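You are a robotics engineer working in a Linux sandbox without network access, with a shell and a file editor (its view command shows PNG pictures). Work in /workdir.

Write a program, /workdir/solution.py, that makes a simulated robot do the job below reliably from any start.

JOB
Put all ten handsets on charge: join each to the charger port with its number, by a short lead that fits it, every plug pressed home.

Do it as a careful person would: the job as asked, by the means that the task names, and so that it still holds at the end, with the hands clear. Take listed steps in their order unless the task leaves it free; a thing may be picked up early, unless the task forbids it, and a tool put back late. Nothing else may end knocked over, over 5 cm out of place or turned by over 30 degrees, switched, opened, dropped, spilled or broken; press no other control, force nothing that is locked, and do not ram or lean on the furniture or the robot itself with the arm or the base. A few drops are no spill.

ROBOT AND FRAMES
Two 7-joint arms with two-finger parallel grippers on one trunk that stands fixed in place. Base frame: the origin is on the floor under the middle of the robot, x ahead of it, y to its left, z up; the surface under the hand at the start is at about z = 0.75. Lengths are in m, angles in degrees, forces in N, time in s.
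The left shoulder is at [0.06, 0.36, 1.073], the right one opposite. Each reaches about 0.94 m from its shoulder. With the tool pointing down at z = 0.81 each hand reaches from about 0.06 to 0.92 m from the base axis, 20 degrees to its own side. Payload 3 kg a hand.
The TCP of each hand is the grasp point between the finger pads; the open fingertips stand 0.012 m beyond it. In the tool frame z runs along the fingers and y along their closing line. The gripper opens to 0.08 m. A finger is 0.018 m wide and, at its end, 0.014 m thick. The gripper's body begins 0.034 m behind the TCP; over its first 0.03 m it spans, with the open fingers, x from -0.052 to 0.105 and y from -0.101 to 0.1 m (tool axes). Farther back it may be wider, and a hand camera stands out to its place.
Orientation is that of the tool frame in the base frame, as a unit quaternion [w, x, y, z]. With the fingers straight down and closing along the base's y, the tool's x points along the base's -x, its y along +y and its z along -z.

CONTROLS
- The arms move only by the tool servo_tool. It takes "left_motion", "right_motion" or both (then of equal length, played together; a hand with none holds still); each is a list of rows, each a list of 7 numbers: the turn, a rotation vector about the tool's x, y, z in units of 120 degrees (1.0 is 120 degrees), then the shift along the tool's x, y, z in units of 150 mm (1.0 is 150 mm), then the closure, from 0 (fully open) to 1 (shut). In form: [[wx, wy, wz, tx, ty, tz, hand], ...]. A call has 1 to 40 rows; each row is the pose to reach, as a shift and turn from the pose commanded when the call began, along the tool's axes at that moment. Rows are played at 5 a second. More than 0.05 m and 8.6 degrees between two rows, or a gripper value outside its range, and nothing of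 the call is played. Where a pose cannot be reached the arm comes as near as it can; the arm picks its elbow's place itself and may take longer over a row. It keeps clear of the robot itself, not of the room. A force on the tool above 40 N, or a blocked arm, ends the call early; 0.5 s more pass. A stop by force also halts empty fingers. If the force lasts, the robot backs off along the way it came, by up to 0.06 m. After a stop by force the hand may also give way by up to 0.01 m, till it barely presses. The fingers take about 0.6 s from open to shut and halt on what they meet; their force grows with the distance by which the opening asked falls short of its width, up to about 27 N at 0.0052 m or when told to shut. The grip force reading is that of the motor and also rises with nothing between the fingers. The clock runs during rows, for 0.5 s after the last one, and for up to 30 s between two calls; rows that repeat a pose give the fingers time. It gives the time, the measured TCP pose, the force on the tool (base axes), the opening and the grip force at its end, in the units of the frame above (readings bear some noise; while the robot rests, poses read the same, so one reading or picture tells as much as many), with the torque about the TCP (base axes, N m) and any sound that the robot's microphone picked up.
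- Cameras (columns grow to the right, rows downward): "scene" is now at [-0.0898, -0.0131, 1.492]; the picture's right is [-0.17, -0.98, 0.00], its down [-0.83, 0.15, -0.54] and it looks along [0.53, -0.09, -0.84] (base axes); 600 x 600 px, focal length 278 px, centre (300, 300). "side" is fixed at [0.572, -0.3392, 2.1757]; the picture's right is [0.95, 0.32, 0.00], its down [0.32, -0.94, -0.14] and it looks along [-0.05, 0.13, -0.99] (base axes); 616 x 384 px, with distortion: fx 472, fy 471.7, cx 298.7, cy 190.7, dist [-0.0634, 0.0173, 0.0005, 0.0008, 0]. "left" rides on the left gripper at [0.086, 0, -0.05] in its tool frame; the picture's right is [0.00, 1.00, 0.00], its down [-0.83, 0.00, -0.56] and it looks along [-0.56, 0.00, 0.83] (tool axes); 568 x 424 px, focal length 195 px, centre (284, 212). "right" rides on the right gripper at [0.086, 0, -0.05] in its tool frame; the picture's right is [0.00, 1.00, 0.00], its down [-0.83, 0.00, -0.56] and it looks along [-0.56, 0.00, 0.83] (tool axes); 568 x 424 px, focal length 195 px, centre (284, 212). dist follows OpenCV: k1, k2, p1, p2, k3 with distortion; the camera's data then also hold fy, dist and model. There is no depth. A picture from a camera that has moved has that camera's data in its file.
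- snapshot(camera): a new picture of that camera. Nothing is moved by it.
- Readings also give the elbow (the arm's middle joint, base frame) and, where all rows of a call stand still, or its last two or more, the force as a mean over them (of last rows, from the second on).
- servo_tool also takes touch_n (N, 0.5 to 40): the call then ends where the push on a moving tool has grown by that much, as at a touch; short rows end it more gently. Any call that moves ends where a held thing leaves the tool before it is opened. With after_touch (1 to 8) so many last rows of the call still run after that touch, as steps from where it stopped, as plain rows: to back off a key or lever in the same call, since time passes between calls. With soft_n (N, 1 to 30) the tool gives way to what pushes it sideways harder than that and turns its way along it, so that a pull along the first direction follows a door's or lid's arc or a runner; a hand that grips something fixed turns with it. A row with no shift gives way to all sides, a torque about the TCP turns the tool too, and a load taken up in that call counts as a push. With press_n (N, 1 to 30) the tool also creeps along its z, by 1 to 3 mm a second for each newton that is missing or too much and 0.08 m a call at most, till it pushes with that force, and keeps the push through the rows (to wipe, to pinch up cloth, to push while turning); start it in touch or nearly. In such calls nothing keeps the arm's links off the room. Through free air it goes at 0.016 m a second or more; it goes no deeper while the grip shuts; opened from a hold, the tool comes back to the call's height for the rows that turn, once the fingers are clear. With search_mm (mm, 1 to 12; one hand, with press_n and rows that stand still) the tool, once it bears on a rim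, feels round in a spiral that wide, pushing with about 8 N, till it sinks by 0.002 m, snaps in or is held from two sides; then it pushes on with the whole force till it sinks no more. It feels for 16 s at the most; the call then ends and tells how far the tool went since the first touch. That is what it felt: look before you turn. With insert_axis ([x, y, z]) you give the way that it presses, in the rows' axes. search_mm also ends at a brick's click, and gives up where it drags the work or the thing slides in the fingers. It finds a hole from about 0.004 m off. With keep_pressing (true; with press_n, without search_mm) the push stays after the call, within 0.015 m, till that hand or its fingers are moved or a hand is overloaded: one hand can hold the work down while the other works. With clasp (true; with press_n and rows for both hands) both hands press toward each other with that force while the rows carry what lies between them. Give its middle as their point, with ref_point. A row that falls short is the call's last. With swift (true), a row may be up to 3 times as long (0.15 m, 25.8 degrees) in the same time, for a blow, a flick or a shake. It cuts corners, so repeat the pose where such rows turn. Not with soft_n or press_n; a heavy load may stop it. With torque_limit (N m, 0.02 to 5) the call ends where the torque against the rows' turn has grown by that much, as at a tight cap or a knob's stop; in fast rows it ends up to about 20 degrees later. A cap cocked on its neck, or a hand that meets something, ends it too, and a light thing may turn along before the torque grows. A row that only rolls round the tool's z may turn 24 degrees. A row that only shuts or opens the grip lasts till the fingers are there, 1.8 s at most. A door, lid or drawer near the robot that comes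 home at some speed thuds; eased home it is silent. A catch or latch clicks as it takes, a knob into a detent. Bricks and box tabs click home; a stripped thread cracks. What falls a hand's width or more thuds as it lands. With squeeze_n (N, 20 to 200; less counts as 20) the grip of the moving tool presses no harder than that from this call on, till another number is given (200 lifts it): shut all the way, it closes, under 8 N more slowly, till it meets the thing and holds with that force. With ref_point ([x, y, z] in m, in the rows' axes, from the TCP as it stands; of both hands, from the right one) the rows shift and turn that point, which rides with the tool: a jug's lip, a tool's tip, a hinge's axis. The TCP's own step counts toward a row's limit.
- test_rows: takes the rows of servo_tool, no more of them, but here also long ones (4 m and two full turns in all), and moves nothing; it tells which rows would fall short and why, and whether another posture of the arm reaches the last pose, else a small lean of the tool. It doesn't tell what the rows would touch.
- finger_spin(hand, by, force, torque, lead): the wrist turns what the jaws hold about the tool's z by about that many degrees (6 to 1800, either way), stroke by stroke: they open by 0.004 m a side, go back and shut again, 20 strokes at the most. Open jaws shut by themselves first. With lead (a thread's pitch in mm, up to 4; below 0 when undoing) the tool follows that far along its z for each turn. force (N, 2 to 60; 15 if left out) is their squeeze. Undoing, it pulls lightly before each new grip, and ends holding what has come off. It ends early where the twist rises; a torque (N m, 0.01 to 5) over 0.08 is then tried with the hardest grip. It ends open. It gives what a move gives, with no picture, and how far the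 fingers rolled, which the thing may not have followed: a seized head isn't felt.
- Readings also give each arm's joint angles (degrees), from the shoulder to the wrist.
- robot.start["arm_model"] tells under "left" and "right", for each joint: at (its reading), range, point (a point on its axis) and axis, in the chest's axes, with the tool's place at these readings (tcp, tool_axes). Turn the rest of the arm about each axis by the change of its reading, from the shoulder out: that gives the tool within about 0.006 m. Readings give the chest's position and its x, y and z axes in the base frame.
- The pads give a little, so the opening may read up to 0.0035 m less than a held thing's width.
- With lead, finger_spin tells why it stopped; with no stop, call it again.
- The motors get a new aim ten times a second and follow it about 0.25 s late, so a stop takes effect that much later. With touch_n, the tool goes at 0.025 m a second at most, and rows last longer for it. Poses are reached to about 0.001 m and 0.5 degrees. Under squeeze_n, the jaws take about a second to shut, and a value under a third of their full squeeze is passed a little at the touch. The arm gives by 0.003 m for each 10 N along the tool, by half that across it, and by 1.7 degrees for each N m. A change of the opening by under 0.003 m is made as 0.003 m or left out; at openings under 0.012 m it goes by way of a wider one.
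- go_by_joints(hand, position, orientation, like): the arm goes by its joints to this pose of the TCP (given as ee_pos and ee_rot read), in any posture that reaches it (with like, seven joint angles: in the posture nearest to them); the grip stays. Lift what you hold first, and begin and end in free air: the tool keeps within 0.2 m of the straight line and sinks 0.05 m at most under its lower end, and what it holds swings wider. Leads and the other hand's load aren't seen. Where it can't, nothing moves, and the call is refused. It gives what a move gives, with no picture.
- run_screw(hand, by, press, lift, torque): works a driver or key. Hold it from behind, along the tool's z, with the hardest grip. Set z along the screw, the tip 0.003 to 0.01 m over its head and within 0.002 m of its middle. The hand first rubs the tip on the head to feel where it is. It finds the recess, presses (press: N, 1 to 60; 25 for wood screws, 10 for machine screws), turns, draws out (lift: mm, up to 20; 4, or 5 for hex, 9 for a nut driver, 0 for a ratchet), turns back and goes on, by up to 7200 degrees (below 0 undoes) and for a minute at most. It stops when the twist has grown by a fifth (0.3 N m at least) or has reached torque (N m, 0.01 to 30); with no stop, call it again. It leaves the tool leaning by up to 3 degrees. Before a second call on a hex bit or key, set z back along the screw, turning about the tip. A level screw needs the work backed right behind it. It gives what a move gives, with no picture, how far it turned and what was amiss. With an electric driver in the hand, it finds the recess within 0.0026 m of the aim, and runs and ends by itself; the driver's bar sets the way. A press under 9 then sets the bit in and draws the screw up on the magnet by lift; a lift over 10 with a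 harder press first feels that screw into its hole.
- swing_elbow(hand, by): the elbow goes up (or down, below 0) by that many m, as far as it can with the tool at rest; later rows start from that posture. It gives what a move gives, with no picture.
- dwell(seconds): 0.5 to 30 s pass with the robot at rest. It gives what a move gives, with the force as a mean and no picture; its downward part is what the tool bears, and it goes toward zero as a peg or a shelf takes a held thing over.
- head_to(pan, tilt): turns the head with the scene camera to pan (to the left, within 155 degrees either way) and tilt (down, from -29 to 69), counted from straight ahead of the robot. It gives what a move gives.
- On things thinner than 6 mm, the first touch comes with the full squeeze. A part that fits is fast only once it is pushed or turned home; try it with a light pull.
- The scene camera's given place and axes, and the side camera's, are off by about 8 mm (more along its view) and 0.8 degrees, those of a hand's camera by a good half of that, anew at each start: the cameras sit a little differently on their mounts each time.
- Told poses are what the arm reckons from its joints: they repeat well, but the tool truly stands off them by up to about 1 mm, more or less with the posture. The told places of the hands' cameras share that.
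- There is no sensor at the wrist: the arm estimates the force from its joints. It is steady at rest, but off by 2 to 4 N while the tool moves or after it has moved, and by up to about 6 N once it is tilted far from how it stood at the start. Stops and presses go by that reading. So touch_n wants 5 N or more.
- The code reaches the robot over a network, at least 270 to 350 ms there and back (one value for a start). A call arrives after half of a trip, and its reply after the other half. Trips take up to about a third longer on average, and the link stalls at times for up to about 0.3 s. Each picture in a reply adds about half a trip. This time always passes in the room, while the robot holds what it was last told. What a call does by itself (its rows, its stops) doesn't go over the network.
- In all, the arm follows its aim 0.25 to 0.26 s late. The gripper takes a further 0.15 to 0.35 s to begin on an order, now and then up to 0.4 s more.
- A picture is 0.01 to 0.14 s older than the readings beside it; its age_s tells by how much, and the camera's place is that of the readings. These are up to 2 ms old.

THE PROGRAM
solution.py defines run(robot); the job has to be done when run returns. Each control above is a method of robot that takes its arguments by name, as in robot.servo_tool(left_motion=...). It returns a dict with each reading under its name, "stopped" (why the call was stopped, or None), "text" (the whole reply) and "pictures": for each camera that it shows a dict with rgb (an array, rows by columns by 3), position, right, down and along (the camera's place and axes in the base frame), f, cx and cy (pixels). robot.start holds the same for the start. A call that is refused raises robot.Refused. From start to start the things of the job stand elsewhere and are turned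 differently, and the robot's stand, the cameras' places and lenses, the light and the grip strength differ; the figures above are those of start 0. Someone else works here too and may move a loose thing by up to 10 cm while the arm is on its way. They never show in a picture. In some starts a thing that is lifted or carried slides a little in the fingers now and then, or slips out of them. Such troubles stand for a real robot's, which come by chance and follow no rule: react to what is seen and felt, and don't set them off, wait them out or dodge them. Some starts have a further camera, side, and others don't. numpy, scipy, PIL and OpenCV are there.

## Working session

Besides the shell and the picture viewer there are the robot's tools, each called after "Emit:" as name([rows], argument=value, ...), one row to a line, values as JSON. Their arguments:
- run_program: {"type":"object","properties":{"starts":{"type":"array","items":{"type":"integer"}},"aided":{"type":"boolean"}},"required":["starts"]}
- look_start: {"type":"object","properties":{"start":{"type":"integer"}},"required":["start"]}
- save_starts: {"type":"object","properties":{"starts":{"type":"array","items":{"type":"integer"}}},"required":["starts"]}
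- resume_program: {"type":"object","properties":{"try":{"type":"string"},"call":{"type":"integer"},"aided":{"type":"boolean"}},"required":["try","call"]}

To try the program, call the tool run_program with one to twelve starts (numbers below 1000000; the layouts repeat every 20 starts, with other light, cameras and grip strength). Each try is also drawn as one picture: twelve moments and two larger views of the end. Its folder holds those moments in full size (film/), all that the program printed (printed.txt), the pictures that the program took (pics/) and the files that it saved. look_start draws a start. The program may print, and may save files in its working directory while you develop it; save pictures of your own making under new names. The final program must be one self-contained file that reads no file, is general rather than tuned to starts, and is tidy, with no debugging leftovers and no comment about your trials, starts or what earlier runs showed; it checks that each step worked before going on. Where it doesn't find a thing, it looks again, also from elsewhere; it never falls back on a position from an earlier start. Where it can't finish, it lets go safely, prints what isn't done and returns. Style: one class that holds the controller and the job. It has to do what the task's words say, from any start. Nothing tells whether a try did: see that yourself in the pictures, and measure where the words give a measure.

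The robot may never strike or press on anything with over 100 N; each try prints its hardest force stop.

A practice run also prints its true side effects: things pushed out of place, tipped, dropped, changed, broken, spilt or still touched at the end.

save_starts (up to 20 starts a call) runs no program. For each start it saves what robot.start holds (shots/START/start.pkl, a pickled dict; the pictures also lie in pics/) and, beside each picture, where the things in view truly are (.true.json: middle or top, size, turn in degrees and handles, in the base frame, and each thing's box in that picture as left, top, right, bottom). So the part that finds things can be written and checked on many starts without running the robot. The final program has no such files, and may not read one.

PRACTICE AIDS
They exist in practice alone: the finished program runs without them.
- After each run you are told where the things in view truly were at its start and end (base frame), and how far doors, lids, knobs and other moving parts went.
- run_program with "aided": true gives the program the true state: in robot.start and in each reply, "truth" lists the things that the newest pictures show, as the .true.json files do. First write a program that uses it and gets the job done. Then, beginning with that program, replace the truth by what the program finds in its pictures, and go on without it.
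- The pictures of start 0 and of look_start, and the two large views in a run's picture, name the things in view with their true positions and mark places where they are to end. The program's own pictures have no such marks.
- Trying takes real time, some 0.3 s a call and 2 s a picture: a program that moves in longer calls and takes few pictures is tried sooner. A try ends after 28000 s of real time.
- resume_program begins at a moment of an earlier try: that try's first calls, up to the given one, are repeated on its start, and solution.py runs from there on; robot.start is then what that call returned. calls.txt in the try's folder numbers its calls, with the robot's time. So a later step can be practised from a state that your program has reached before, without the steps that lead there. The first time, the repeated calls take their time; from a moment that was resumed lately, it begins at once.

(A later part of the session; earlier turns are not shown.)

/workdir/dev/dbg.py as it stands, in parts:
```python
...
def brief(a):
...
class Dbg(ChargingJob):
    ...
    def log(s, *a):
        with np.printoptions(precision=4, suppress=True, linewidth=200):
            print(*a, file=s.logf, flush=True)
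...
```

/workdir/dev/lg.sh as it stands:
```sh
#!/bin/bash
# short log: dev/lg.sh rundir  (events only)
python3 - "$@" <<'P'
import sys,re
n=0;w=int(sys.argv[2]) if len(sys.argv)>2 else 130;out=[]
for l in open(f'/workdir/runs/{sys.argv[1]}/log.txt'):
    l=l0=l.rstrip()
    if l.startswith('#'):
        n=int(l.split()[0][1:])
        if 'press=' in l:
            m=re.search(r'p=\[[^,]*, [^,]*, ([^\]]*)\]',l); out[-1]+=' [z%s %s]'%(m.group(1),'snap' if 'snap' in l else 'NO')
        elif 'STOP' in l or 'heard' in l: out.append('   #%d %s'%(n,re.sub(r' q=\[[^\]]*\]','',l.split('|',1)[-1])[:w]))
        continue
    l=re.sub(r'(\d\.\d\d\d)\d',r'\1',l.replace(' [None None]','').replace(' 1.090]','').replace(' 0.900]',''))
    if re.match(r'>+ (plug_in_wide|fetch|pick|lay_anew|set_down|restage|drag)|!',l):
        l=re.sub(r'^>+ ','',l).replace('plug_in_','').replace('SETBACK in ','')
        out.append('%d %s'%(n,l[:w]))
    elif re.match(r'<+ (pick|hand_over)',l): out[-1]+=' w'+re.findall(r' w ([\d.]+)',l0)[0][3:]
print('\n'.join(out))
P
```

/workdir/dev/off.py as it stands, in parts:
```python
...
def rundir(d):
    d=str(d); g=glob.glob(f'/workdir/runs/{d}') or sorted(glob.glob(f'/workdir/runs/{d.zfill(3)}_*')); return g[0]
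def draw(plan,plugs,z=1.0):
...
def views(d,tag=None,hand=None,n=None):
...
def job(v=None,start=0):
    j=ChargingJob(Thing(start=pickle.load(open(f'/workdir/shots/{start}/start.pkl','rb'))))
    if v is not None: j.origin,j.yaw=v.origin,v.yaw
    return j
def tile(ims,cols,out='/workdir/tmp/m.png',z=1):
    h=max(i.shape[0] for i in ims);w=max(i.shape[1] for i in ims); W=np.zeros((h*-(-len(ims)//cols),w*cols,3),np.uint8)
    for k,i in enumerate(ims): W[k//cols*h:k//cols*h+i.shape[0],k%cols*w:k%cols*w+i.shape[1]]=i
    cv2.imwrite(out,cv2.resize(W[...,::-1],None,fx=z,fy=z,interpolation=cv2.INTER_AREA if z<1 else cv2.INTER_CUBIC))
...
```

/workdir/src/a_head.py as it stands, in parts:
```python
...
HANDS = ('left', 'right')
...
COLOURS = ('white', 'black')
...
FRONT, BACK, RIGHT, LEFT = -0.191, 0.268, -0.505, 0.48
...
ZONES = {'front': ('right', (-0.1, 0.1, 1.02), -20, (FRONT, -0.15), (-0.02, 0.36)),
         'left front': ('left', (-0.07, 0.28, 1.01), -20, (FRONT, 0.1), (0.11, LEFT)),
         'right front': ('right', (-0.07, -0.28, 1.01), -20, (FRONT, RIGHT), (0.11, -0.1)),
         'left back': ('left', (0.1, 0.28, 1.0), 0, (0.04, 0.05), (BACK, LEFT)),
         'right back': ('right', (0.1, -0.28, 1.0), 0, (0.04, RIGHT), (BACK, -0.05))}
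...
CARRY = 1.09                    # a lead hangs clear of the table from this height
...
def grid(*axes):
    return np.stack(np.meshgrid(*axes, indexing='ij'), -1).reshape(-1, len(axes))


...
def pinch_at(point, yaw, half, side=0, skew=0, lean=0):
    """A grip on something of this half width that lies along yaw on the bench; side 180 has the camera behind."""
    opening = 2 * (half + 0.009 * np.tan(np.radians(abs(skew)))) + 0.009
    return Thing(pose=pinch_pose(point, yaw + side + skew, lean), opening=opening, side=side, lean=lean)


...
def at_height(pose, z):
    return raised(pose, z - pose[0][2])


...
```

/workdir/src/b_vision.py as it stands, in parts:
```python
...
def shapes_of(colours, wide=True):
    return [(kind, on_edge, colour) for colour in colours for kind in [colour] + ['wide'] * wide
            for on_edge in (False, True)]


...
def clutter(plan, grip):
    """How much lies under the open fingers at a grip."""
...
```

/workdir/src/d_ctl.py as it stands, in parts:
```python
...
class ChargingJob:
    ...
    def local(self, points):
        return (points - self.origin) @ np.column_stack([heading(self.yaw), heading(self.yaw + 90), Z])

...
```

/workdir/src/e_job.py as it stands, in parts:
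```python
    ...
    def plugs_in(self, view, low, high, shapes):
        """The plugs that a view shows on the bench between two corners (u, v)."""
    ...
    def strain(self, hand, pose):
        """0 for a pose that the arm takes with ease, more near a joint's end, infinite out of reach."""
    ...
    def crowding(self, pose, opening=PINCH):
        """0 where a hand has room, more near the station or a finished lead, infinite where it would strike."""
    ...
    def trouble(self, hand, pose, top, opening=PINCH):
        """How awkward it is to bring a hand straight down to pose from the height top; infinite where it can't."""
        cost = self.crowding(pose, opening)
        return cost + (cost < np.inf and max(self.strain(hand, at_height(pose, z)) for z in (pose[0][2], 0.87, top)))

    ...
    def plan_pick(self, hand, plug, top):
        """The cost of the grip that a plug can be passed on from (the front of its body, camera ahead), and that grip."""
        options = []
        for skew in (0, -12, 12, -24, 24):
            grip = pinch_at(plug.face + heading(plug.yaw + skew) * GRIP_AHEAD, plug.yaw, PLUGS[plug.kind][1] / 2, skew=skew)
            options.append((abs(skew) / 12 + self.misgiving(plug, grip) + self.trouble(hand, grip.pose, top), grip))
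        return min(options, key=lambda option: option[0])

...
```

View /workdir/tmp/m.png

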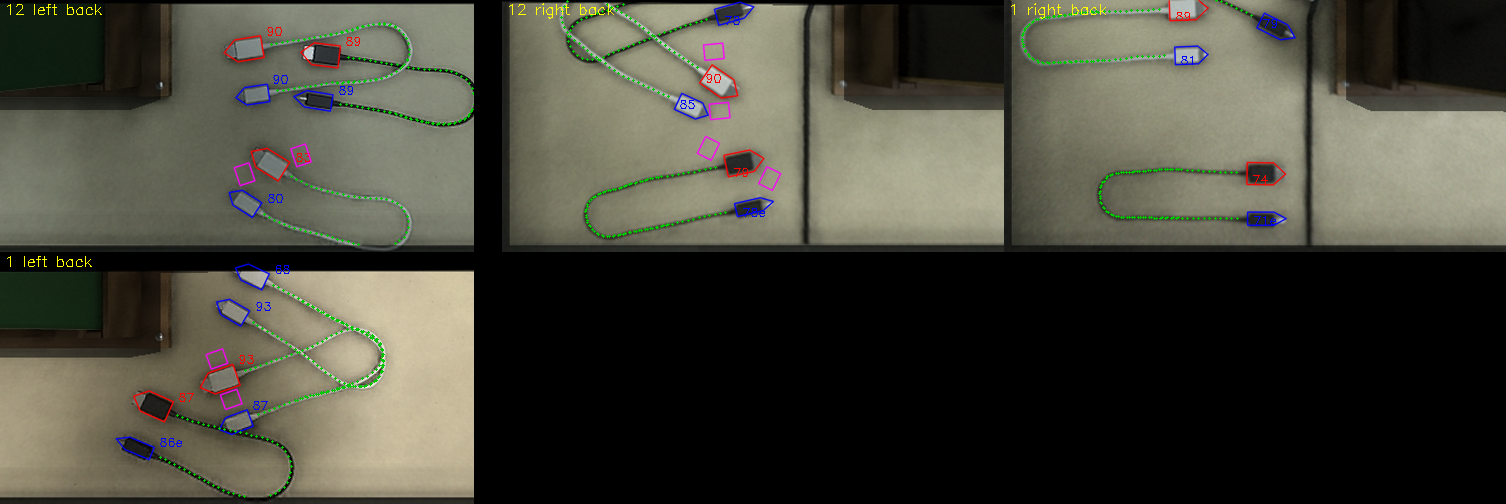

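```bash
cd /workdir; dev/lg.sh 019_start3 90 | cut -c1-150 | sed -n '1,200p' | grep -v "no loose" | awk 'NR>8' | head -75
```

```text
190 fetch [<b wide 0.82 (0.457,-0.414) 73 c45>]
205 pick [right <b wide 0.82 (0.299,0.064) 263 c29> w152 w075 [z0.8026 snap]
232 pick [left <b black edge 0.87 (0.326,-0.135) 111 c31> w073 w073 [z0.8974 snap]
254 wide [<slot 8>]
264 pick [right <w wide 0.88 (0.364,0.118) 273 c45> w152
   #274  p=[0.3662, 0.1141, 0.9026] w=0.0000 F=[-2.4, 0.6, -0.3] STOP  7 (right hand): the held th
274 !!! wide stopped in row 7 (right hand): the held thing left the tool; the commanded pose i
279 wide [<slot 8>]
283 pick [right <w wide 0.86 (0.357,0.114) 275 c13> w152 w075 [z0.7998 snap]
309 pick [left <w white 0.85 (0.339,-0.090) 88 c44> w118 w120 [z0.9301 NO] [z0.9256 snap]
332 wide [<slot 5>]
348 fetch [<b wide 0.88 (0.605,0.010) 289 c45>]
372 fetch [<b wide 0.64 (0.612,-0.357) 59 c45>]
378 !!! look_closely the plug is not where it was seen
383 wide [<slot 5>]
390 fetch [<b wide 0.66 (0.609,-0.362) 59 c45>]
   #400  p=[0.3031, 0.1223, 0.772] w=0.0015 F=[-1.1, 2.2, 0.0] STOP  4 (right hand): the force on 
400 !!! fetch stopped in row 4 (right hand): the force on the tool changed by as much as was a
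405 wide [<slot 5>]
409 fetch [<b wide 0.87 (0.309,0.148) 78 c5>]
425 pick [right <b wide 0.74 (0.307,0.103) 273 c6> w152 w085 [z0.8059 NO] [z0.8005 snap]
452 lay_anew [<slot 5> -0.115]
457 !!! lay_anew the wide plug was not caught
457 set_down [left <slot 5>]
   #458  p=[0.2976, 0.0262, 0.7862] w=0.0075 F=[-1.5, 1.1, -0.3]  heard: pop
   #459  p=[0.2977, 0.0259, 0.7848] w=0.0075 F=[1.1, -0.2, 0.0] STOP  2 (left hand): the force on 
459 !!! set_down stopped in row 2 (left hand): the force on the tool changed by as much as was
468 lay_anew [<slot 5> -0.115]
473 !!! lay_anew the wide plug was not caught
482 lay_anew [<slot 5> -0.115]
487 !!! lay_anew the wide plug was not caught
496 lay_anew [<slot 5> -0.115]
501 !!! lay_anew the wide plug was not caught
507 wide [<slot 6>]
517 pick [right <w wide 0.86 (0.284,0.216) 134 c45> w160
   #527  p=[0.3524, -0.0235, 1.0652] w=0.0160 F=[-1.9, 0.0, -1.8] STOP  30 (right hand): the arm w
527 !!! wide stopped in row 30 (right hand): the arm was blocked (forearm on something outside
528 set_down [right <slot 6>]
   #529  p=[0.3509, -0.0111, 1.0761] w=0.0160 F=[-1.6, 2.2, -2.1] STOP  3 (right hand): the arm wa
529 !!! set_down stopped in row 3 (right hand): the arm was blocked (forearm on something outs
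   #530  p=[0.3507, -0.0107, 1.076] w=0.0260 F=[-1.5, 1.7, -1.2]  heard: thud
   #531  p=[0.348, -0.0077, 1.0906] w=0.0260 F=[-1.1, 0.6, -0.7] STOP  3 (right hand): the arm was
532 wide [<slot 6>]
547 fetch [<w wide 0.87 (0.360,-0.418) 98 c45>]
   #554  p=[0.3643, -0.4341, 0.9128] w=0.0000 F=[-1.4, 1.2, -0.7] STOP  7 (right hand): the held t
554 !!! fetch stopped in row 7 (right hand): the held thing left the tool; the commanded pose 
559 wide [<slot 6>]
566 fetch [<w wide 0.87 (0.357,-0.409) 88 c45>]
580 pick [right <w wide 0.86 (0.295,-0.093) 297 c15> w152
   #587  p=[0.3187, -0.0766, 1.0815] w=0.0152 F=[-1.1, 0.9, -0.7] STOP  16 (right hand): the arm w
587 !!! wide stopped in row 16 (right hand): the arm was blocked (forearm on something outside
588 set_down [right <slot 6>]
   #594  p=[0.3031, -0.1414, 1.0947] w=0.0262 F=[-1.5, 1.1, -2.2] STOP  3 (right hand): the arm wa
594 wide [<slot 6>]
598 pick [right <w wide 0.90 (0.299,-0.099) 279 c24> w152
   #605  p=[0.3301, -0.0712, 1.0794] w=0.0152 F=[-1.6, 1.8, -1.8] STOP  17 (right hand): the arm w
605 !!! wide stopped in row 17 (right hand): the arm was blocked (forearm on something outside
606 set_down [right <slot 6>]
   #607  p=[0.3308, -0.0701, 1.1009] w=0.0152 F=[-2.0, 3.1, -1.7] STOP  5 (right hand): the arm wa
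607 !!! set_down stopped in row 5 (right hand): the arm was blocked; the commanded pose is now
   #608  p=[0.3316, -0.0705, 1.1012] w=0.0262 F=[-3.0, 0.0, -0.1]  heard: thud
   #609  p=[0.3303, -0.0724, 1.1105] w=0.0262 F=[-1.9, 0.9, -0.7] STOP  3 (right hand): the arm wa
610 wide [<slot 6>]
620 fetch [<w wide 0.89 (0.281,0.057) 31 c4>]
   #629  p=[0.3256, 0.1188, 1.0028] w=0.0000 F=[2.3, 1.1, 1.9] STOP  3 (left hand): the held thing
629 !!! fetch stopped in row 3 (left hand): the held thing left the tool; the commanded pose i
633 wide [<slot 6>]
648 pick [right <w wide 0.93 (0.538,-0.475) 115 c45> w152 w075 [z0.8012 snap]
675 pick [left <w white edge 0.83 (0.324,-0.098) 110 c30> w060 w060 [z0.9296 NO] [z0.9288 NO] [z0.9298 NO] [z0.9287 NO] [z0.9274 NO] [z0.9273 NO]
705 !!! press_home the plug did not go home
706 set_down [right <slot 6>]
```

```bash
cd /workdir; dev/lg.sh 019_start5 90 | cut -c1-130 | head -48; echo; dev/lg.sh 019_start1 90 | cut -c1-130 | head -50
```

```text
26 wide [<slot 9>]
39 fetch [<b wide 0.86 (0.272,-0.430) 114 c45>]
59 pick [right <b wide 0.86 (0.294,-0.008) 228 c21> w152 w074 [z0.8009 snap]
85 pick [left <b black 0.78 (0.310,-0.157) 93 c26> w118 w118 [z0.8965 snap]
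107 wide [<slot 10>]
117 pick [right <w wide 0.78 (0.286,0.104) 244 c45> w152 w070 [z0.8013 snap]
145 pick [left <w white 0.90 (0.341,-0.166) 82 c44> w107 w111 [z0.9264 snap]
167 wide [<slot 7>]
185 fetch [<b wide 0.84 (0.458,-0.405) 111 c18>]
201 pick [right <b wide 0.88 (0.296,-0.016) 239 c25> w152 w070 [z0.8043 snap]
228 pick [left <b black edge 0.87 (0.324,-0.133) 111 c31> w070 w070 [z0.8968 snap]
250 wide [<slot 8>]
259 pick [right <w wide 0.82 (0.305,0.089) 269 c45> w152 w070 [z0.8005 snap]
287 pick [left <w white 0.82 (0.336,-0.091) 88 c44> w118 w118 [z0.9279 snap]
309 wide [<slot 5>]
316 fetch [<b wide 0.87 (0.625,0.026) 275 c45>]
319 !!! fetch the lead cannot be reached as it lies
324 wide [<slot 5>]
334 fetch [<b wide 0.85 (0.625,0.025) 275 c45>]
338 !!! fetch the lead cannot be reached as it lies
343 wide [<slot 5>]
350 fetch [<b wide 0.86 (0.627,-0.301) 86 c45>]
353 !!! fetch the lead cannot be reached as it lies
358 wide [<slot 5>]
365 fetch [<b wide 0.84 (0.627,-0.301) 85 c45>]
368 !!! fetch the lead cannot be reached as it lies
373 wide [<slot 5>]
383 fetch [<b wide 0.85 (0.625,0.025) 275 c45>]
387 !!! fetch the lead cannot be reached as it lies
392 wide [<slot 5>]
399 fetch [<b wide 0.85 (0.627,-0.301) 85 c45>]
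402 !!! fetch the lead cannot be reached as it lies
408 wide [<slot 6>]
423 fetch [<w wide 0.83 (0.280,-0.346) 115 c45>]
442 pick [right <w wide 0.89 (0.300,-0.009) 260 c45> w152 w074 [z0.802 snap]
470 pick [left <w white edge 0.88 (0.323,-0.088) 105 c41> w059 w059 [z0.928 snap]
493 wide [<slot 2>]
502 fetch [<b wide 0.86 (0.625,0.026) 275 c45>]
507 !!! fetch the lead cannot be reached as it lies
512 wide [<slot 2>]
522 fetch [<b wide 0.87 (0.625,0.026) 276 c45>]
526 !!! fetch the lead cannot be reached as it lies
531 wide [<slot 2>]
538 fetch [<b wide 0.85 (0.627,-0.301) 85 c45>]
541 !!! fetch the lead cannot be reached as it lies
546 wide [<slot 2>]
553 fetch [<b wide 0.85 (0.627,-0.301) 85 c45>]
556 !!! fetch the lead cannot be reached as it lies

26 wide [<slot 9>]
43 fetch [<b wide 0.80 (0.294,-0.315) 76 c45>]
63 pick [right <b wide 0.78 (0.296,-0.056) 250 c26> w154 w074 [z0.8002 snap]
89 pick [left <b black 0.87 (0.310,-0.153) 102 c26> w070 w070 [z0.901 snap]
111 wide [<slot 10>]
121 pick [right <w wide 0.85 (0.280,0.152) 296 c12> w154 w074 [z0.7996 snap]
149 pick [left <w white 0.88 (0.336,-0.161) 90 c44> w112 w112 [z0.9279 snap]
171 wide [<slot 7>]
187 fetch [<b black 0.70 (0.462,-0.387) 62 c45>]
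206 pick [right <b wide 0.73 (0.253,0.035) 108 c45>
213 !!! pick the plug does not lie squarely in the fingers
218 wide [<slot 7>]
225 fetch [<b wide edge 0.83 (0.255,0.031) 81 c45>]
   #236  p=[0.3017, 0.0003, 0.7711] w=0.0070 F=[-2.3, 0.3, 4.6] STOP  5 (right hand): the force on
236 !!! fetch stopped in row 5 (right hand): the force on the tool changed by as much as was a
241 wide [<slot 7>]
245 pick [right <b wide 0.78 (0.295,-0.012) 260 c45> w154 w074 [z0.7995 snap]
272 pick [left <b black edge 0.86 (0.327,-0.111) 103 c41> w070 w070 [z0.8993 snap]
295 wide [<slot 8>]
305 pick [right <w wide 0.87 (0.328,0.105) 275 c45> w154 w074 [z0.8009 snap]
333 lay_anew [<slot 8> -0.115]
   #338  p=[0.3487, -0.1694, 1.1132] w=0.0070 F=[-0.1, 1.7, 0.0]  heard: pop [z0.8071 NO] [z0.805 NO] [z0.8096 NO] [z0.8078 snap]
354 pick [left <w white 0.91 (0.317,-0.102) 101 c43> w109 w112 [z0.9291 NO] [z0.9242 snap]
377 wide [<slot 5>]
416 !!! choose_plug no loose black lead was found
421 wide [<slot 5>]
465 !!! choose_plug no loose black lead was found
470 wide [<slot 5>]
509 !!! choose_plug no loose black lead was found
514 wide [<slot 5>]
558 !!! choose_plug no loose black lead was found
563 wide [<slot 5>]
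602 !!! choose_plug no loose black lead was found
607 wide [<slot 5>]
651 !!! choose_plug no loose black lead was found
657 wide [<slot 6>]
664 fetch [<w wide 0.79 (0.284,-0.391) 57 c10>]
683 pick [right <w wide 0.81 (0.300,0.108) 254 c18> w154 w074 [z0.8029 snap]
709 pick [left <w white 0.89 (0.311,-0.031) 91 c44> w109 w112 [z0.9284 snap]
731 wide [<slot 2>]
769 !!! choose_plug no loose black lead was found
774 wide [<slot 2>]
818 !!! choose_plug no loose black lead was found
823 wide [<slot 2>]
862 !!! choose_plug no loose black lead was found
867 wide [<slot 2>]
911 !!! choose_plug no loose black lead was found
916 wide [<slot 2>]
955 !!! choose_plug no loose black lead was found
960 wide [<slot 2>]
```

```bash
cd /workdir; cat > tmp/w1.py <<'E'
exec(open('/workdir/dev/off.py').read())
done=set()
for r in sys.argv[1:]:
    s=int(r.split('start')[1])%20
    for v in views(r,'scan'):
        j=job(v,s); e=j.local(v.p)
        if e[0]<0.03: continue
        zone='left back' if e[1]>0 else 'right back'
        if (s,zone) in done: continue
        done.add((s,zone))
        P=j.plugs_in(v,*ZONES[zone][3:],shapes_of(COLOURS))
        for p in P:
            if p.kind!='wide' or j.local(p.middle)[0]<0.15: continue
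            print(r,zone,brief(p),j.local(p.middle)[:2].round(3))
            for i in range(3,len(p.cable)-2,3):
                ok=[]
                for side,skew,lean in grid([0,180],[0,-20,20,-40,40,-55,55,-70,70],[0,-10,10]):
                    g=pinch_at(np.r_[p.cable[i,:2],0],p.cable[i,2]+180,0.0035,side,skew,lean)
                    c=j.crowding(g.pose,g.opening)
                    if c<np.inf:
                        st=[j.trouble(h,g.pose,CARRY,g.opening) for h in HANDS]
                        ok.append((abs(skew),side,skew,lean,round(c,1),np.round(st,1).tolist()))
                ok.sort()
                print('  ',i,j.local(np.r_[p.cable[i,:2],0])[:2].round(3),int(p.cable[i,2]%360),' '.join('%d/%d/%d:%.1f%s'%o[1:] for o in ok[:3]))
E
python3 tmp/w1.py 019_start1 019_start5
```

```text
019_start1 right back <b wide 0.74 (0.6296,-0.4137) 89 c45> [ 0.197 -0.273]
   3 [ 0.196 -0.309] 264 0/70/10:1.8[inf, 1.8] 180/-70/0:1.1[inf, 1.1] 180/-70/10:0.0[inf, 0.0]
   6 [ 0.195 -0.324] 264 0/70/10:1.7[inf, 1.7] 180/-70/0:1.0[inf, 1.0] 180/-70/10:0.0[inf, 0.0]
   9 [ 0.195 -0.339] 269 0/70/0:1.6[inf, 1.6] 0/70/10:0.3[inf, 0.3] 180/-70/0:1.4[inf, 1.4]
   12 [ 0.194 -0.353] 269 0/70/0:1.4[inf, 1.4] 0/70/10:0.2[inf, 0.2] 180/-70/0:1.2[inf, 1.2]
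   15 [ 0.194 -0.368] 274 0/70/0:1.0[inf, 1.0] 0/70/10:0.0[inf, 0.0] 180/-70/10:1.0[inf, 1.0]
   18 [ 0.196 -0.383] 274 0/70/0:1.3[inf, 1.3] 0/70/10:0.1[inf, 0.1] 180/-70/10:1.4[inf, 1.4]
   21 [ 0.197 -0.398] 274 
   24 [ 0.202 -0.412] 304 
   27 [ 0.215 -0.418] 354 
   30 [ 0.229 -0.414] 29 
   33 [ 0.237 -0.401] 74 
   36 [ 0.238 -0.386] 89 
   39 [ 0.238 -0.371] 89 
   42 [ 0.238 -0.356] 89 
019_start1 left back <w wide 0.94 (0.5906,0.0887) 289 c45> [0.155 0.253]
   3 [0.143 0.287] 109 0/0/-10:0.0[inf, 0.0] 0/0/0:0.0[inf, 0.0] 0/0/10:0.8[inf, 0.8]
   6 [0.138 0.301] 109 0/0/-10:0.0[inf, 0.0] 0/0/0:0.0[inf, 0.0] 0/0/10:0.0[inf, 0.0]
   9 [0.133 0.315] 109 0/0/-10:0.0[inf, 0.0] 0/0/0:0.0[inf, 0.0] 0/0/10:0.0[inf, 0.0]
   12 [0.128 0.329] 114 0/0/-10:0.0[inf, 0.0] 0/0/0:0.0[inf, 0.0] 0/0/10:0.0[inf, 0.0]
   15 [0.121 0.343] 119 0/0/-10:0.0[inf, 0.0] 0/0/0:0.0[inf, 0.0] 0/0/10:0.0[inf, 0.0]
   18 [0.114 0.356] 114 0/0/-10:0.0[inf, 0.0] 0/0/0:0.0[inf, 0.0] 0/0/10:0.0[inf, 0.0]
   21 [0.11 0.37] 94 0/0/-10:0.0[0.0, inf] 0/0/0:0.0[0.6, 0.0] 0/0/10:0.0[inf, 0.0]
   24 [0.115 0.384] 59 0/0/-10:0.0[0.0, inf] 0/0/0:0.0[0.0, 0.0] 0/0/10:0.0[0.0, 0.0]
   27 [0.125 0.395] 34 0/0/-10:0.6[0.6, inf] 0/0/0:0.0[0.0, inf] 0/0/10:0.0[0.0, 0.0]
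   30 [0.14  0.398] 4 0/0/-10:0.3[0.3, inf] 0/0/0:0.1[0.1, inf] 0/0/10:0.0[0.0, 0.0]
   33 [0.154 0.394] 329 0/0/0:0.0[0.0, inf] 0/0/10:0.6[0.6, inf] 180/0/-10:0.6[1.3, inf]
   36 [0.162 0.382] 289 0/20/0:1.6[1.6, inf] 0/20/10:0.8[0.8, inf] 180/20/-10:0.8[inf, inf]
   39 [0.162 0.367] 269 0/-40/-10:0.6[0.6, 0.6] 0/-40/0:1.5[1.5, inf] 0/40/0:1.6[1.6, inf]
   42 [0.166 0.352] 284 0/20/10:2.0[2.0, inf] 180/20/-10:2.0[inf, inf] 0/40/0:0.0[0.0, inf]
019_start1 left back <b wide 0.87 (0.6065,0.0279) 246 c32> [0.18  0.192]
   3 [0.194 0.225] 71 0/-70/0:1.6[1.6, 1.6]
   6 [0.198 0.24 ] 76 0/-70/0:0.8[0.8, 0.8] 0/-70/10:0.9[0.9, 0.9]
   9 [0.201 0.254] 76 0/-70/0:1.0[1.0, 1.0] 0/-70/10:0.0[0.0, 0.0]
   12 [0.204 0.269] 81 0/-70/0:2.1[2.1, 2.1] 0/-70/10:0.2[0.2, 0.2]
   15 [0.208 0.283] 76 0/-70/0:2.1[2.1, 2.1] 0/-70/10:0.4[0.4, 0.4]
   18 [0.212 0.298] 71 0/-55/10:1.9[1.9, 1.9] 0/-70/10:0.8[0.8, 0.8]
   21 [0.221 0.31 ] 41 
   24 [0.235 0.314] 6 
   27 [0.249 0.311] 336 
019_start5 left back <b wide 0.87 (0.6255,0.0261) 275 c45> [0.193 0.191]
   3 [0.188 0.227] 105 180/70/0:0.2[0.2, 0.2]
   6 [0.182 0.24 ] 115 180/55/0:2.1[2.1, 2.1] 180/70/0:0.5[0.5, 0.5]
   9 [0.175 0.254] 115 180/70/0:0.0[0.0, 0.0] 180/70/10:1.1[1.1, 1.1]
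   12 [0.17  0.268] 115 180/-70/-10:1.3[1.3, 1.3] 180/70/0:0.2[0.2, 0.2] 180/70/10:1.8[1.8, 1.8]
   15 [0.162 0.281] 120 0/0/-10:1.9[inf, 1.9] 180/0/10:1.9[1.9, 2.7] 180/-70/-10:0.9[0.9, 0.9]
   18 [0.157 0.295] 105 0/0/-10:1.9[inf, 1.9] 180/0/10:1.9[1.9, inf] 0/-20/-10:2.1[2.1, 2.1]
   21 [0.156 0.31 ] 85 0/0/-10:2.0[2.0, 2.0] 0/0/0:1.9[2.1, 1.9] 180/0/-10:1.6[1.6, inf]
   24 [0.163 0.323] 50 0/0/0:1.9[1.9, 1.9] 0/0/10:1.1[1.1, 1.1] 180/0/-10:1.1[1.1, 1.1]
   27 [0.177 0.329] 10 0/0/0:0.0[0.0, 0.0] 0/0/10:0.0[0.0, 0.0] 0/-20/0:0.0[0.0, 0.0]
   30 [0.191 0.325] 330 0/0/10:1.7[1.7, 1.7] 0/20/0:0.0[0.0, inf] 0/20/10:0.0[0.0, 0.0]
   33 [0.201 0.314] 300 0/40/10:0.9[0.9, 0.9] 0/55/0:0.8[0.8, inf] 0/55/10:0.0[0.0, 0.0]
   36 [0.207 0.3  ] 290 0/55/10:0.8[0.8, 0.8] 0/70/0:1.5[1.5, 1.5] 0/70/10:0.0[0.0, 0.0]
   39 [0.211 0.286] 285 0/70/10:0.8[0.8, 0.8]
   42 [0.215 0.271] 285 0/70/10:1.5[1.5, 1.5]
019_start5 left back <w wide 0.83 (0.6157,0.1070) 270 c45> [0.184 0.272]
   3 [0.184 0.308] 90 0/-55/10:1.8[1.8, 1.8] 180/55/10:1.8[1.8, 1.8] 0/-70/0:0.0[0.0, 0.0]
   6 [0.184 0.323] 95 180/55/0:1.8[1.8, 1.8] 180/55/10:0.7[0.7, 0.7] 0/-70/0:0.7[0.7, 0.7]
   9 [0.183 0.338] 90 0/-55/10:1.7[1.7, 1.7] 180/55/10:1.7[1.7, 1.7] 0/-70/0:0.0[0.0, inf]
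   12 [0.183 0.353] 90 0/-55/10:1.7[1.7, 1.7] 180/55/10:1.7[1.7, inf] 0/-70/0:0.0[0.0, inf]
   15 [0.182 0.368] 95 180/55/0:1.5[1.5, inf] 180/55/10:0.4[0.4, inf] 0/-70/0:0.4[0.4, inf]
   18 [0.18  0.383] 95 0/-55/10:2.1[2.1, 2.1] 180/55/0:1.2[1.2, inf] 180/55/10:0.0[0.0, inf]
   21 [0.182 0.398] 75 0/-40/10:1.4[1.4, inf] 0/-55/0:0.3[0.3, inf] 0/-55/10:0.0[0.0, inf]
   24 [0.19 0.41] 45 0/-20/0:2.2[2.2, inf] 0/-20/10:1.6[1.6, inf] 0/-40/0:2.0[2.0, inf]
   27 [0.204 0.415] 10 
   30 [0.218 0.41 ] 325 0/40/10:2.1[2.1, inf]
   33 [0.226 0.397] 295 
   36 [0.229 0.383] 275 
   39 [0.229 0.368] 270 
   42 [0.228 0.353] 265 
019_start5 right back <b wide 0.86 (0.6271,-0.3016) 86 c45> [ 0.194 -0.16 ]
   3 [ 0.192 -0.196] 266 
   6 [ 0.19  -0.211] 261 180/-70/0:1.5[inf, 1.5]
   9 [ 0.189 -0.226] 266 
   12 [ 0.187 -0.241] 261 180/-70/0:1.7[inf, 1.7]
   15 [ 0.187 -0.256] 271 0/70/0:1.9[inf, 1.9]
   18 [ 0.187 -0.271] 271 0/70/0:0.0[inf, 0.0] 0/70/10:0.0[inf, 0.0]
   21 [ 0.187 -0.286] 271 0/55/10:2.0[inf, 2.0] 0/70/0:0.1[inf, 0.1] 0/70/10:0.0[inf, 0.0]
   24 [ 0.191 -0.3  ] 296 0/40/0:1.6[inf, 1.6] 0/40/10:0.4[inf, 0.4] 0/55/0:0.0[inf, 0.0]
   27 [ 0.203 -0.308] 341 0/0/10:1.1[inf, 1.1] 0/20/0:1.0[inf, 1.0] 0/20/10:0.0[inf, 0.0]
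   30 [ 0.218 -0.305] 26 0/-20/10:2.1[inf, 2.1]
   33 [ 0.227 -0.294] 66 
   36 [ 0.229 -0.279] 86 
   39 [ 0.23  -0.264] 86 
   42 [ 0.23  -0.249] 86 
019_start5 right back <w wide edge 0.84 (0.5879,-0.4253) 101 c45> [ 0.158 -0.284]
   3 [ 0.167 -0.319] 286 0/20/10:2.1[inf, 2.1] 180/20/-10:2.1[inf, 2.1] 0/40/0:0.0[inf, 0.0]
   6 [ 0.17  -0.333] 281 0/40/0:1.2[inf, 1.2] 0/40/10:0.2[inf, 0.2] 180/40/-10:1.8[inf, 1.8]
   9 [ 0.173 -0.348] 281 0/40/0:1.7[inf, 1.7] 0/40/10:0.7[inf, 0.7] 0/-55/-10:2.1[inf, 2.5]
   12 [ 0.176 -0.363] 281 0/40/10:1.2[inf, 1.2] 0/55/0:0.0[inf, 0.0] 0/55/10:0.0[inf, 0.0]
   15 [ 0.179 -0.378] 281 0/40/10:1.7[inf, 1.7] 0/55/0:0.0[inf, 0.0] 0/55/10:0.0[inf, 0.0]
   18 [ 0.183 -0.392] 286 0/40/10:1.3[inf, 1.3] 0/55/0:1.9[inf, 1.9] 0/55/10:1.5[inf, 1.5]
   21 [ 0.188 -0.406] 286 
   24 [ 0.186 -0.421] 251 
   27 [ 0.176 -0.432] 216 
   30 [ 0.162 -0.433] 171 180/-55/10:2.1[inf, 2.1]
   33 [ 0.15  -0.424] 126 180/-20/0:1.1[inf, 1.1] 180/-20/10:0.7[inf, 0.7] 180/-40/0:0.6[inf, 0.6]
   36 [ 0.145 -0.41 ] 106 180/0/0:0.2[inf, 0.2] 180/0/10:0.0[inf, 0.0] 180/-20/0:0.0[inf, 0.0]
   39 [ 0.141 -0.396] 106 0/0/-10:1.7[inf, 1.7] 180/0/0:0.0[inf, 0.0] 180/0/10:0.0[inf, 0.0]
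   42 [ 0.136 -0.381] 106 0/0/-10:0.0[inf, 0.0] 0/0/0:0.9[inf, 0.9] 180/0/-10:2.0[inf, 2.0]
```

```bash
cd /workdir; cat > tmp/w2.py <<'E'
exec(open('/workdir/dev/off.py').read())
r=sys.argv[1]; s=int(r.split('start')[1])%20
ims=[]
for v in views(r,'find_free_end'):
    S=sorted(g for g in glob.glob(rundir(r)+'/s*.pkl') if int(g[-8:-4])<=v.n)[-1]
    j=job(v,s); st=pickle.load(open(S,'rb')); j.slots=st['slots']; j.arms=st['arms']
    slot=[x for x in j.slots if x.ends_in==1][0]
    P=j.plugs_in(v,(FRONT, slot.v - 0.25), (0.05, slot.v + 0.3),shapes_of([slot.colour], wide=False))
    for p in P:
        c,g=j.plan_pick('left',p,0.9)
        print(v.n,slot.number,brief(p),(j.local(p.middle)[:2]-[0,slot.v]).round(3),round(c,1),round(clutter(p.plan,g),1),round(j.crowding(g.pose),1),[round(j.strain('left',at_height(g.pose,z)),1) for z in (0.76,.87,.9)])
    if P: ims.append(draw(P[0].plan,P,0.9))
tile(ims,3)
E
python3 tmp/w2.py 019_start1
```

```text
89 9 <b black 0.87 (0.3101,-0.1538) 102 c26> [-0.119  0.121] 0.0 0.0 0.0 [0.0, 0.0, 0.0]
149 10 <w white 0.88 (0.3191,-0.4166) 56 c23> [-0.119 -0.101] inf 0.0 0.0 [inf, inf, inf]
149 10 <w white 0.88 (0.3368,-0.1619) 90 c44> [-0.095  0.152] 0.0 0.0 0.0 [0.0, 0.0, 0.0]
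272 7 <b black edge 0.86 (0.3275,-0.1117) 103 c41> [-0.102  0.087] 0.0 0.0 0.0 [0.0, 0.0, 0.0]
333 8 <w white 0.88 (0.3524,-0.0935) 86 c44> [-0.08   0.144] 2.0 0.0 2.0 [0.0, 0.0, 0.0]
333 8 <w white 0.79 (0.3201,-0.4161) 57 c13> [-0.118 -0.177] inf 0.0 0.1 [inf, inf, inf]
333 8 <w white 0.64 (0.2860,-0.3945) 55 c10> [-0.152 -0.155] 0.0 0.0 0.0 [0.0, 0.0, 0.0]
354 8 <w white 0.91 (0.3171,-0.1023) 101 c43> [-0.113  0.136] 0.0 0.0 0.0 [0.0, 0.0, 0.0]
354 8 <w white 0.78 (0.3192,-0.4161) 57 c12> [-0.119 -0.177] inf 0.0 0.1 [inf, inf, inf]
354 8 <w white 0.66 (0.2849,-0.3970) 53 c10> [-0.154 -0.157] 0.1 0.1 0.0 [0.0, 0.0, 0.0]
709 6 <w white 0.89 (0.3118,-0.0316) 91 c44> [-0.12  0.13] 0.0 0.0 0.0 [0.0, 0.0, 0.0]
```

```bash
cd /workdir; awk '/^#67[5-9] |^#68[0-9] |^#69[0-9] |^#70[0-6] /,/^#/' runs/019_start3/log.txt | sed 's/ q=\[[^]]*\]//; s/ r=[0-9]*//' | cut -c1-260 | tail -22; grep -n "hand_over" runs/019_start3/log.txt | tail -2 | cut -c1-200; grep "VERDICT" runs/019_start3/log.txt | tail -3; sed -n 3,3p runs/019_start3/log.txt | cut -c1-100; grep -m1 "white" runs/019_start3/log.txt | cut -c1-900
```

```text
#685 t=1661.0 servo right=7 | p=[0.3461, -0.0888, 0.9389] w=0.0323 F=[-0.7, 2.1, -0.2] 
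#686 t=1662.4 servo touch=10 right=3 | p=[0.345, -0.0818, 0.929] w=0.0323 F=[-2.1, 0.6, -0.7] 
#687 t=1663.9 servo right=1 | p=[0.3449, -0.0817, 0.9292] w=0.0060 F=[-0.2, 1.3, -0.8] 
#688 t=1665.6 servo left_=1 | p=[0.3394, -0.0646, 0.9123] w=0.0320 F=[-0.3, -2.7, 1.7] 
#689 t=1667.7 servo left_=6 | p=[0.3225, -0.0013, 0.9997] w=0.0320 F=[-2.3, -0.2, -0.2] 
#690 t=1669.0 servo left_=2 | p=[0.323, -0.0024, 1.0605] w=0.0320 F=[-1.5, -1.3, 1.7] 
#691 t=1673.2 go_by hand=left | p=[0.3602, 0.3998, 1.3998] w=0.0320 F=[-0.1, 0.6, -0.7] 
#692 t=1677.3 servo right=16 | p=[0.5085, -0.1731, 0.9572] w=0.0060 F=[-2.3, 1.3, -1.5] 
#693 t=1677.3 snaps camer=right 
#694 t=1679.7 servo right=4 | p=[0.5088, -0.1728, 0.9351] w=0.0060 F=[-0.4, -1.0, -1.4] 
#695 t=1697.3 servo right=10 press=16 searc=5 | p=[0.5122, -0.1749, 0.9296] w=0.0060 F=[-8.8, 6.0, 6.5]  the right : [0.0031, -0.0023, -0.0017]
#696 t=1700.2 servo right=10 press=24 soft_=5 | p=[0.5106, -0.1742, 0.9288] w=0.0060 F=[-8.4, 1.1, 24.4] 
#697 t=1701.6 servo right=3 | p=[0.5088, -0.1753, 0.9315] w=0.0060 F=[-1.4, 3.9, -0.8] 
#698 t=1702.9 servo right=2 | p=[0.5096, -0.1738, 0.9349] w=0.0060 F=[-2.5, -1.9, -0.8] 
#699 t=1720.3 servo right=10 press=16 searc=5 | p=[0.5109, -0.1755, 0.9298] w=0.0063 F=[-1.6, 2.8, 7.6]  the right : [0.0015, -0.0019, -0.0031]
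#700 t=1723.3 servo right=10 press=24 soft_=5 | p=[0.5096, -0.1751, 0.9287] w=0.0060 F=[-4.8, 0.7, 22.5] 
#701 t=1724.8 servo right=3 | p=[0.5087, -0.1775, 0.9323] w=0.0060 F=[-1.9, 0.0, -1.8] 
#702 t=1726.0 servo right=2 | p=[0.5091, -0.1718, 0.9355] w=0.0060 F=[-0.1, -0.2, -0.5] 
#703 t=1743.9 servo right=10 press=16 searc=5 | p=[0.5056, -0.1757, 0.9274] w=0.0063 F=[0.8, 8.1, 7.1]  the right : [-0.0033, -0.0039, -0.0019]
#704 t=1746.8 servo right=10 press=24 soft_=5 | p=[0.506, -0.1754, 0.9273] w=0.0063 F=[-5.2, 4.3, 25.2] 
#705 t=1748.6 servo right=4 | p=[0.5045, -0.178, 0.9315] w=0.0063 F=[-1.2, 0.8, 2.4] 
#706 t=1750.3 servo left_=1 | p=[0.3603, 0.3999, 1.3999] w=0.0260 F=[-0.4, 1.1, 1.6] 
1013:>> hand_over [left]
1022:<< hand_over None [None <held white face [0.0003 0.     0.0221] w 0.0060>]
< VERDICT 9w:789/0 9r:884/1 10w:790/1 10n:914/2
< VERDICT 9w:789/0 9r:884/1 10w:790/1 10n:914/2
< VERDICT 9w:789/0 9r:884/1 10w:790/1 10n:914/2
#2 t=3.0 r=2 snaps camer=left 
[ 0.4319 -0.1536  0.    ] -0.03700448224464673 {'left': array([ 0.0004, -0.0022,  0.0043, -0.0051, -0.0023, -0.0017]), 'right': array([ 0.0005, -0.0069,  0.0081, -0.0019, -0.0025, -0.0045])} [('white', array([0.0762, 0.1714, 0.902 ])), ('black', array([0.0756, 0.1327, 0.874 ])), ('white', array([0.0761, 0.095 , 0.902 ])), ('white', array([0.0761, 0.057 , 0.902 ])), ('black', array([0.0755, 0.0187, 0.874 ])), ('white', array([ 0.0763, -0.019 ,  0.902 ])), ('black', array([ 0.0755, -0.0569,  0.874 ])), ('white', array([ 0.0763, -0.095 ,  0.902 ])), ('black', array([ 0.0754, -0.1326,  0.874 ])), ('white', array([ 0.0763, -0.171 ,  0.902 ]))]
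```

```bash
cd /workdir; for r in 019_start12 019_start1 019_start5 019_start3; do grep -B1 "press=" runs/$r/log.txt | grep -v "^--" | grep right | sed 's/ q=\[[^]]*\]//; s/ r=[0-9]*//; s/t=[0-9.]* servo right=[0-9]*//' | awk '/p=\[[^,]*, [^,]*, 0.9[23]/' | cut -c1-210; done | head -50
```

```text
#151  | p=[0.6076, -0.3233, 0.9354] w=0.0111 F=[1.3, 0.5, 0.4] 
#152  press=16 searc=5 | p=[0.6079, -0.326, 0.9291] w=0.0111 F=[-0.6, 6.6, 7.8]  the right : [-0.0003, -0.0027, -0.0032]
#153  press=24 soft_=5 | p=[0.6081, -0.3271, 0.925] w=0.0111 F=[-4.5, 1.6, 23.6]  heard: snap
#289  | p=[0.6078, -0.2488, 0.9355] w=0.0111 F=[1.1, -0.9, 1.1] 
#290  press=16 searc=5 | p=[0.6062, -0.2501, 0.9302] w=0.0111 F=[3.0, 0.9, 8.4]  the right : [-0.0019, -0.0014, -0.003]
#291  press=24 soft_=5 | p=[0.6072, -0.25, 0.9262] w=0.0111 F=[1.7, 0.3, 23.7]  heard: snap
#428  | p=[0.6083, -0.1726, 0.9365] w=0.0111 F=[-0.6, 0.1, 0.7] 
#429  press=16 searc=5 | p=[0.6078, -0.1695, 0.9285] w=0.0111 F=[2.2, -1.9, 7.2]  the right : [-0.0006, 0.0026, -0.0038]
#430  press=24 soft_=5 | p=[0.608, -0.1684, 0.9244] w=0.0111 F=[-3.2, -1.2, 24.5]  heard: snap
#770  | p=[0.6073, -0.0965, 0.9355] w=0.0058 F=[0.5, 0.7, 1.9] 
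#771  press=16 searc=5 | p=[0.6069, -0.0957, 0.9254] w=0.0058 F=[1.6, -0.4, 1.4] STOP  10 (right hand): sank the right : [-0.0009, 0.0002, -0.0054] heard: snap
#167  | p=[0.508, -0.3241, 0.9365] w=0.0112 F=[1.5, 1.3, 1.5] 
#168  press=16 searc=5 | p=[0.5076, -0.3265, 0.9279] w=0.0112 F=[0.1, 0.2, 2.3] STOP  10 (right hand): sank the right : [-0.0009, -0.0025, -0.0076] heard: snap
#372  | p=[0.5088, -0.2483, 0.9363] w=0.0112 F=[-1.5, -1.3, 1.7] 
#373  press=16 searc=5 | p=[0.5073, -0.253, 0.9291] w=0.0112 F=[4.3, 3.9, 3.9]  the right : [-0.0019, -0.0048, -0.0052]
#374  press=24 soft_=5 | p=[0.5078, -0.2534, 0.9242] w=0.0112 F=[-1.3, 0.2, 22.8]  heard: snap
#727  | p=[0.5077, -0.172, 0.9373] w=0.0112 F=[-1.0, -0.2, 3.2] 
#728  press=16 searc=5 | p=[0.5077, -0.1741, 0.9284] w=0.0112 F=[1.0, 2.2, -1.4] STOP  10 (right hand): sank the right : [-0.0014, -0.0021, -0.0058] heard: snap
#163  | p=[0.5088, -0.3234, 0.9349] w=0.0111 F=[-2.2, 0.8, 1.0] 
#164  press=16 searc=5 | p=[0.5084, -0.3252, 0.9264] w=0.0111 F=[-3.4, -0.2, 0.6] STOP  10 (right hand): sank the right : [-0.0007, -0.0018, -0.0062] heard: snap
#305  | p=[0.5083, -0.2485, 0.9349] w=0.0111 F=[-2.5, 0.2, -0.4] 
#306  press=16 searc=5 | p=[0.5065, -0.2527, 0.9279] w=0.0111 F=[-2.9, -0.8, -2.4] STOP  10 (right hand): sank the right : [-0.0019, -0.0043, -0.0063] heard: snap
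#489  | p=[0.5084, -0.1715, 0.9358] w=0.0059 F=[-1.8, 0.2, -0.4] 
#490  press=16 searc=5 | p=[0.508, -0.1709, 0.928] w=0.0059 F=[-1.3, 0.7, 0.7] STOP  10 (right hand): sank the right : [-0.0007, 0.0003, -0.0054] heard: snap
#168  | p=[0.5077, -0.3251, 0.9346] w=0.0123 F=[-1.9, -1.0, -0.2] 
#169  press=16 searc=5 | p=[0.5091, -0.3278, 0.9263] w=0.0112 F=[0.0, 1.1, -1.6] STOP  10 (right hand): sank the right : [0.0009, -0.0029, -0.0062] heard: snap
#327  | p=[0.5077, -0.2484, 0.9358] w=0.0120 F=[0.1, 1.0, -0.3] 
#328  press=16 searc=5 | p=[0.5059, -0.2518, 0.9301] w=0.0112 F=[3.4, -0.3, 5.2]  the right : [-0.0021, -0.0035, -0.0039]
#329  press=24 soft_=5 | p=[0.5076, -0.2503, 0.9256] w=0.0112 F=[2.2, 0.8, 24.9]  heard: snap
#694  | p=[0.5088, -0.1728, 0.9351] w=0.0060 F=[-0.4, -1.0, -1.4] 
#695  press=16 searc=5 | p=[0.5122, -0.1749, 0.9296] w=0.0060 F=[-8.8, 6.0, 6.5]  the right : [0.0031, -0.0023, -0.0017]
#696  press=24 soft_=5 | p=[0.5106, -0.1742, 0.9288] w=0.0060 F=[-8.4, 1.1, 24.4] 
#698  | p=[0.5096, -0.1738, 0.9349] w=0.0060 F=[-2.5, -1.9, -0.8] 
#699  press=16 searc=5 | p=[0.5109, -0.1755, 0.9298] w=0.0063 F=[-1.6, 2.8, 7.6]  the right : [0.0015, -0.0019, -0.0031]
#700  press=24 soft_=5 | p=[0.5096, -0.1751, 0.9287] w=0.0060 F=[-4.8, 0.7, 22.5] 
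#702  | p=[0.5091, -0.1718, 0.9355] w=0.0060 F=[-0.1, -0.2, -0.5] 
#703  press=16 searc=5 | p=[0.5056, -0.1757, 0.9274] w=0.0063 F=[0.8, 8.1, 7.1]  the right : [-0.0033, -0.0039, -0.0019]
#704  press=24 soft_=5 | p=[0.506, -0.1754, 0.9273] w=0.0063 F=[-5.2, 4.3, 25.2] 
```

```bash
cd /workdir; cat > dev/ins.py <<'E'
# insertion statistics: offset of the seated tool from the first aim
import sys,re,glob,numpy as np
rows={}
for d in sorted(sum([glob.glob('/workdir/runs/%s*'%a) for a in sys.argv[1:]],[])):
    L=open(d+'/log.txt').read().split('\n'); cur=None
    for i,l in enumerate(L):
        m=re.search(r'<held (\w+) face \[([^\]]*)\] w ([\d.]+)',l)
        if m and 'hand_over' in l: held=m.group(1),float(m.group(3))
        if re.match(r'>+ press_home',l): cur=[]; yaw=l.rstrip(']').split()[-1]
        if cur is not None and l.startswith('#') and 'p=[' in l:
            p=np.array(eval(re.search(r'p=(\[[^\]]*\])',l).group(1))); cur.append((p,'press=' in l))
            if 'snap' in l:
                k=(held[0],'edge' if held[1]>{'wide':.012,'white':.0087,'black':.009}[held[0]] else 'flat',yaw)
                rows.setdefault(k,[]).append(np.r_[(p-cur[0][0])*1000,sum(c[1] for c in cur)]); cur=None
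np.set_printoptions(precision=1,suppress=True,linewidth=200)
for k,v in sorted(rows.items()):
    v=np.array(v); print(k,len(v),'median',np.median(v,0),'sd',v.std(0),'presses',v[:,3].astype(int).tolist())
E
python3 dev/ins.py 018 019
```

```text
('black', 'edge', '180') 7 median [  0.2   0.4 -14.    1. ] sd [1.1 0.6 1.4 0.3] presses [1, 1, 1, 1, 2, 1, 1]
('black', 'flat', '180') 8 median [  0.8   0.5 -14.5   1. ] sd [0.8 0.4 1.9 0. ] presses [1, 1, 1, 1, 1, 1, 1, 1]
('white', 'edge', '270') 17 median [-0.4 -1.2 -9.5  1. ] sd [0.7 2.1 1.3 0.8] presses [1, 1, 1, 1, 4, 1, 1, 1, 2, 1, 2, 2, 2, 1, 2, 1, 1]
('white', 'flat', '180') 3 median [-0.4  0.6 -7.8  1. ] sd [0.  0.8 1.4 0. ] presses [1, 1, 1]
('wide', 'flat', '180') 40 median [ -0.3   0.5 -14.2   1. ] sd [1.  0.6 1.6 0.5] presses [1, 2, 1, 1, 1, 1, 1, 1, 1, 1, 1, 1, 1, 1, 1, 1, 1, 1, 1, 1, 4, 1, 1, 1, 1, 1, 1, 2, 1, 1, 1, 1, 1, 2, 1, 1, 1, 1, 1, 1]
```

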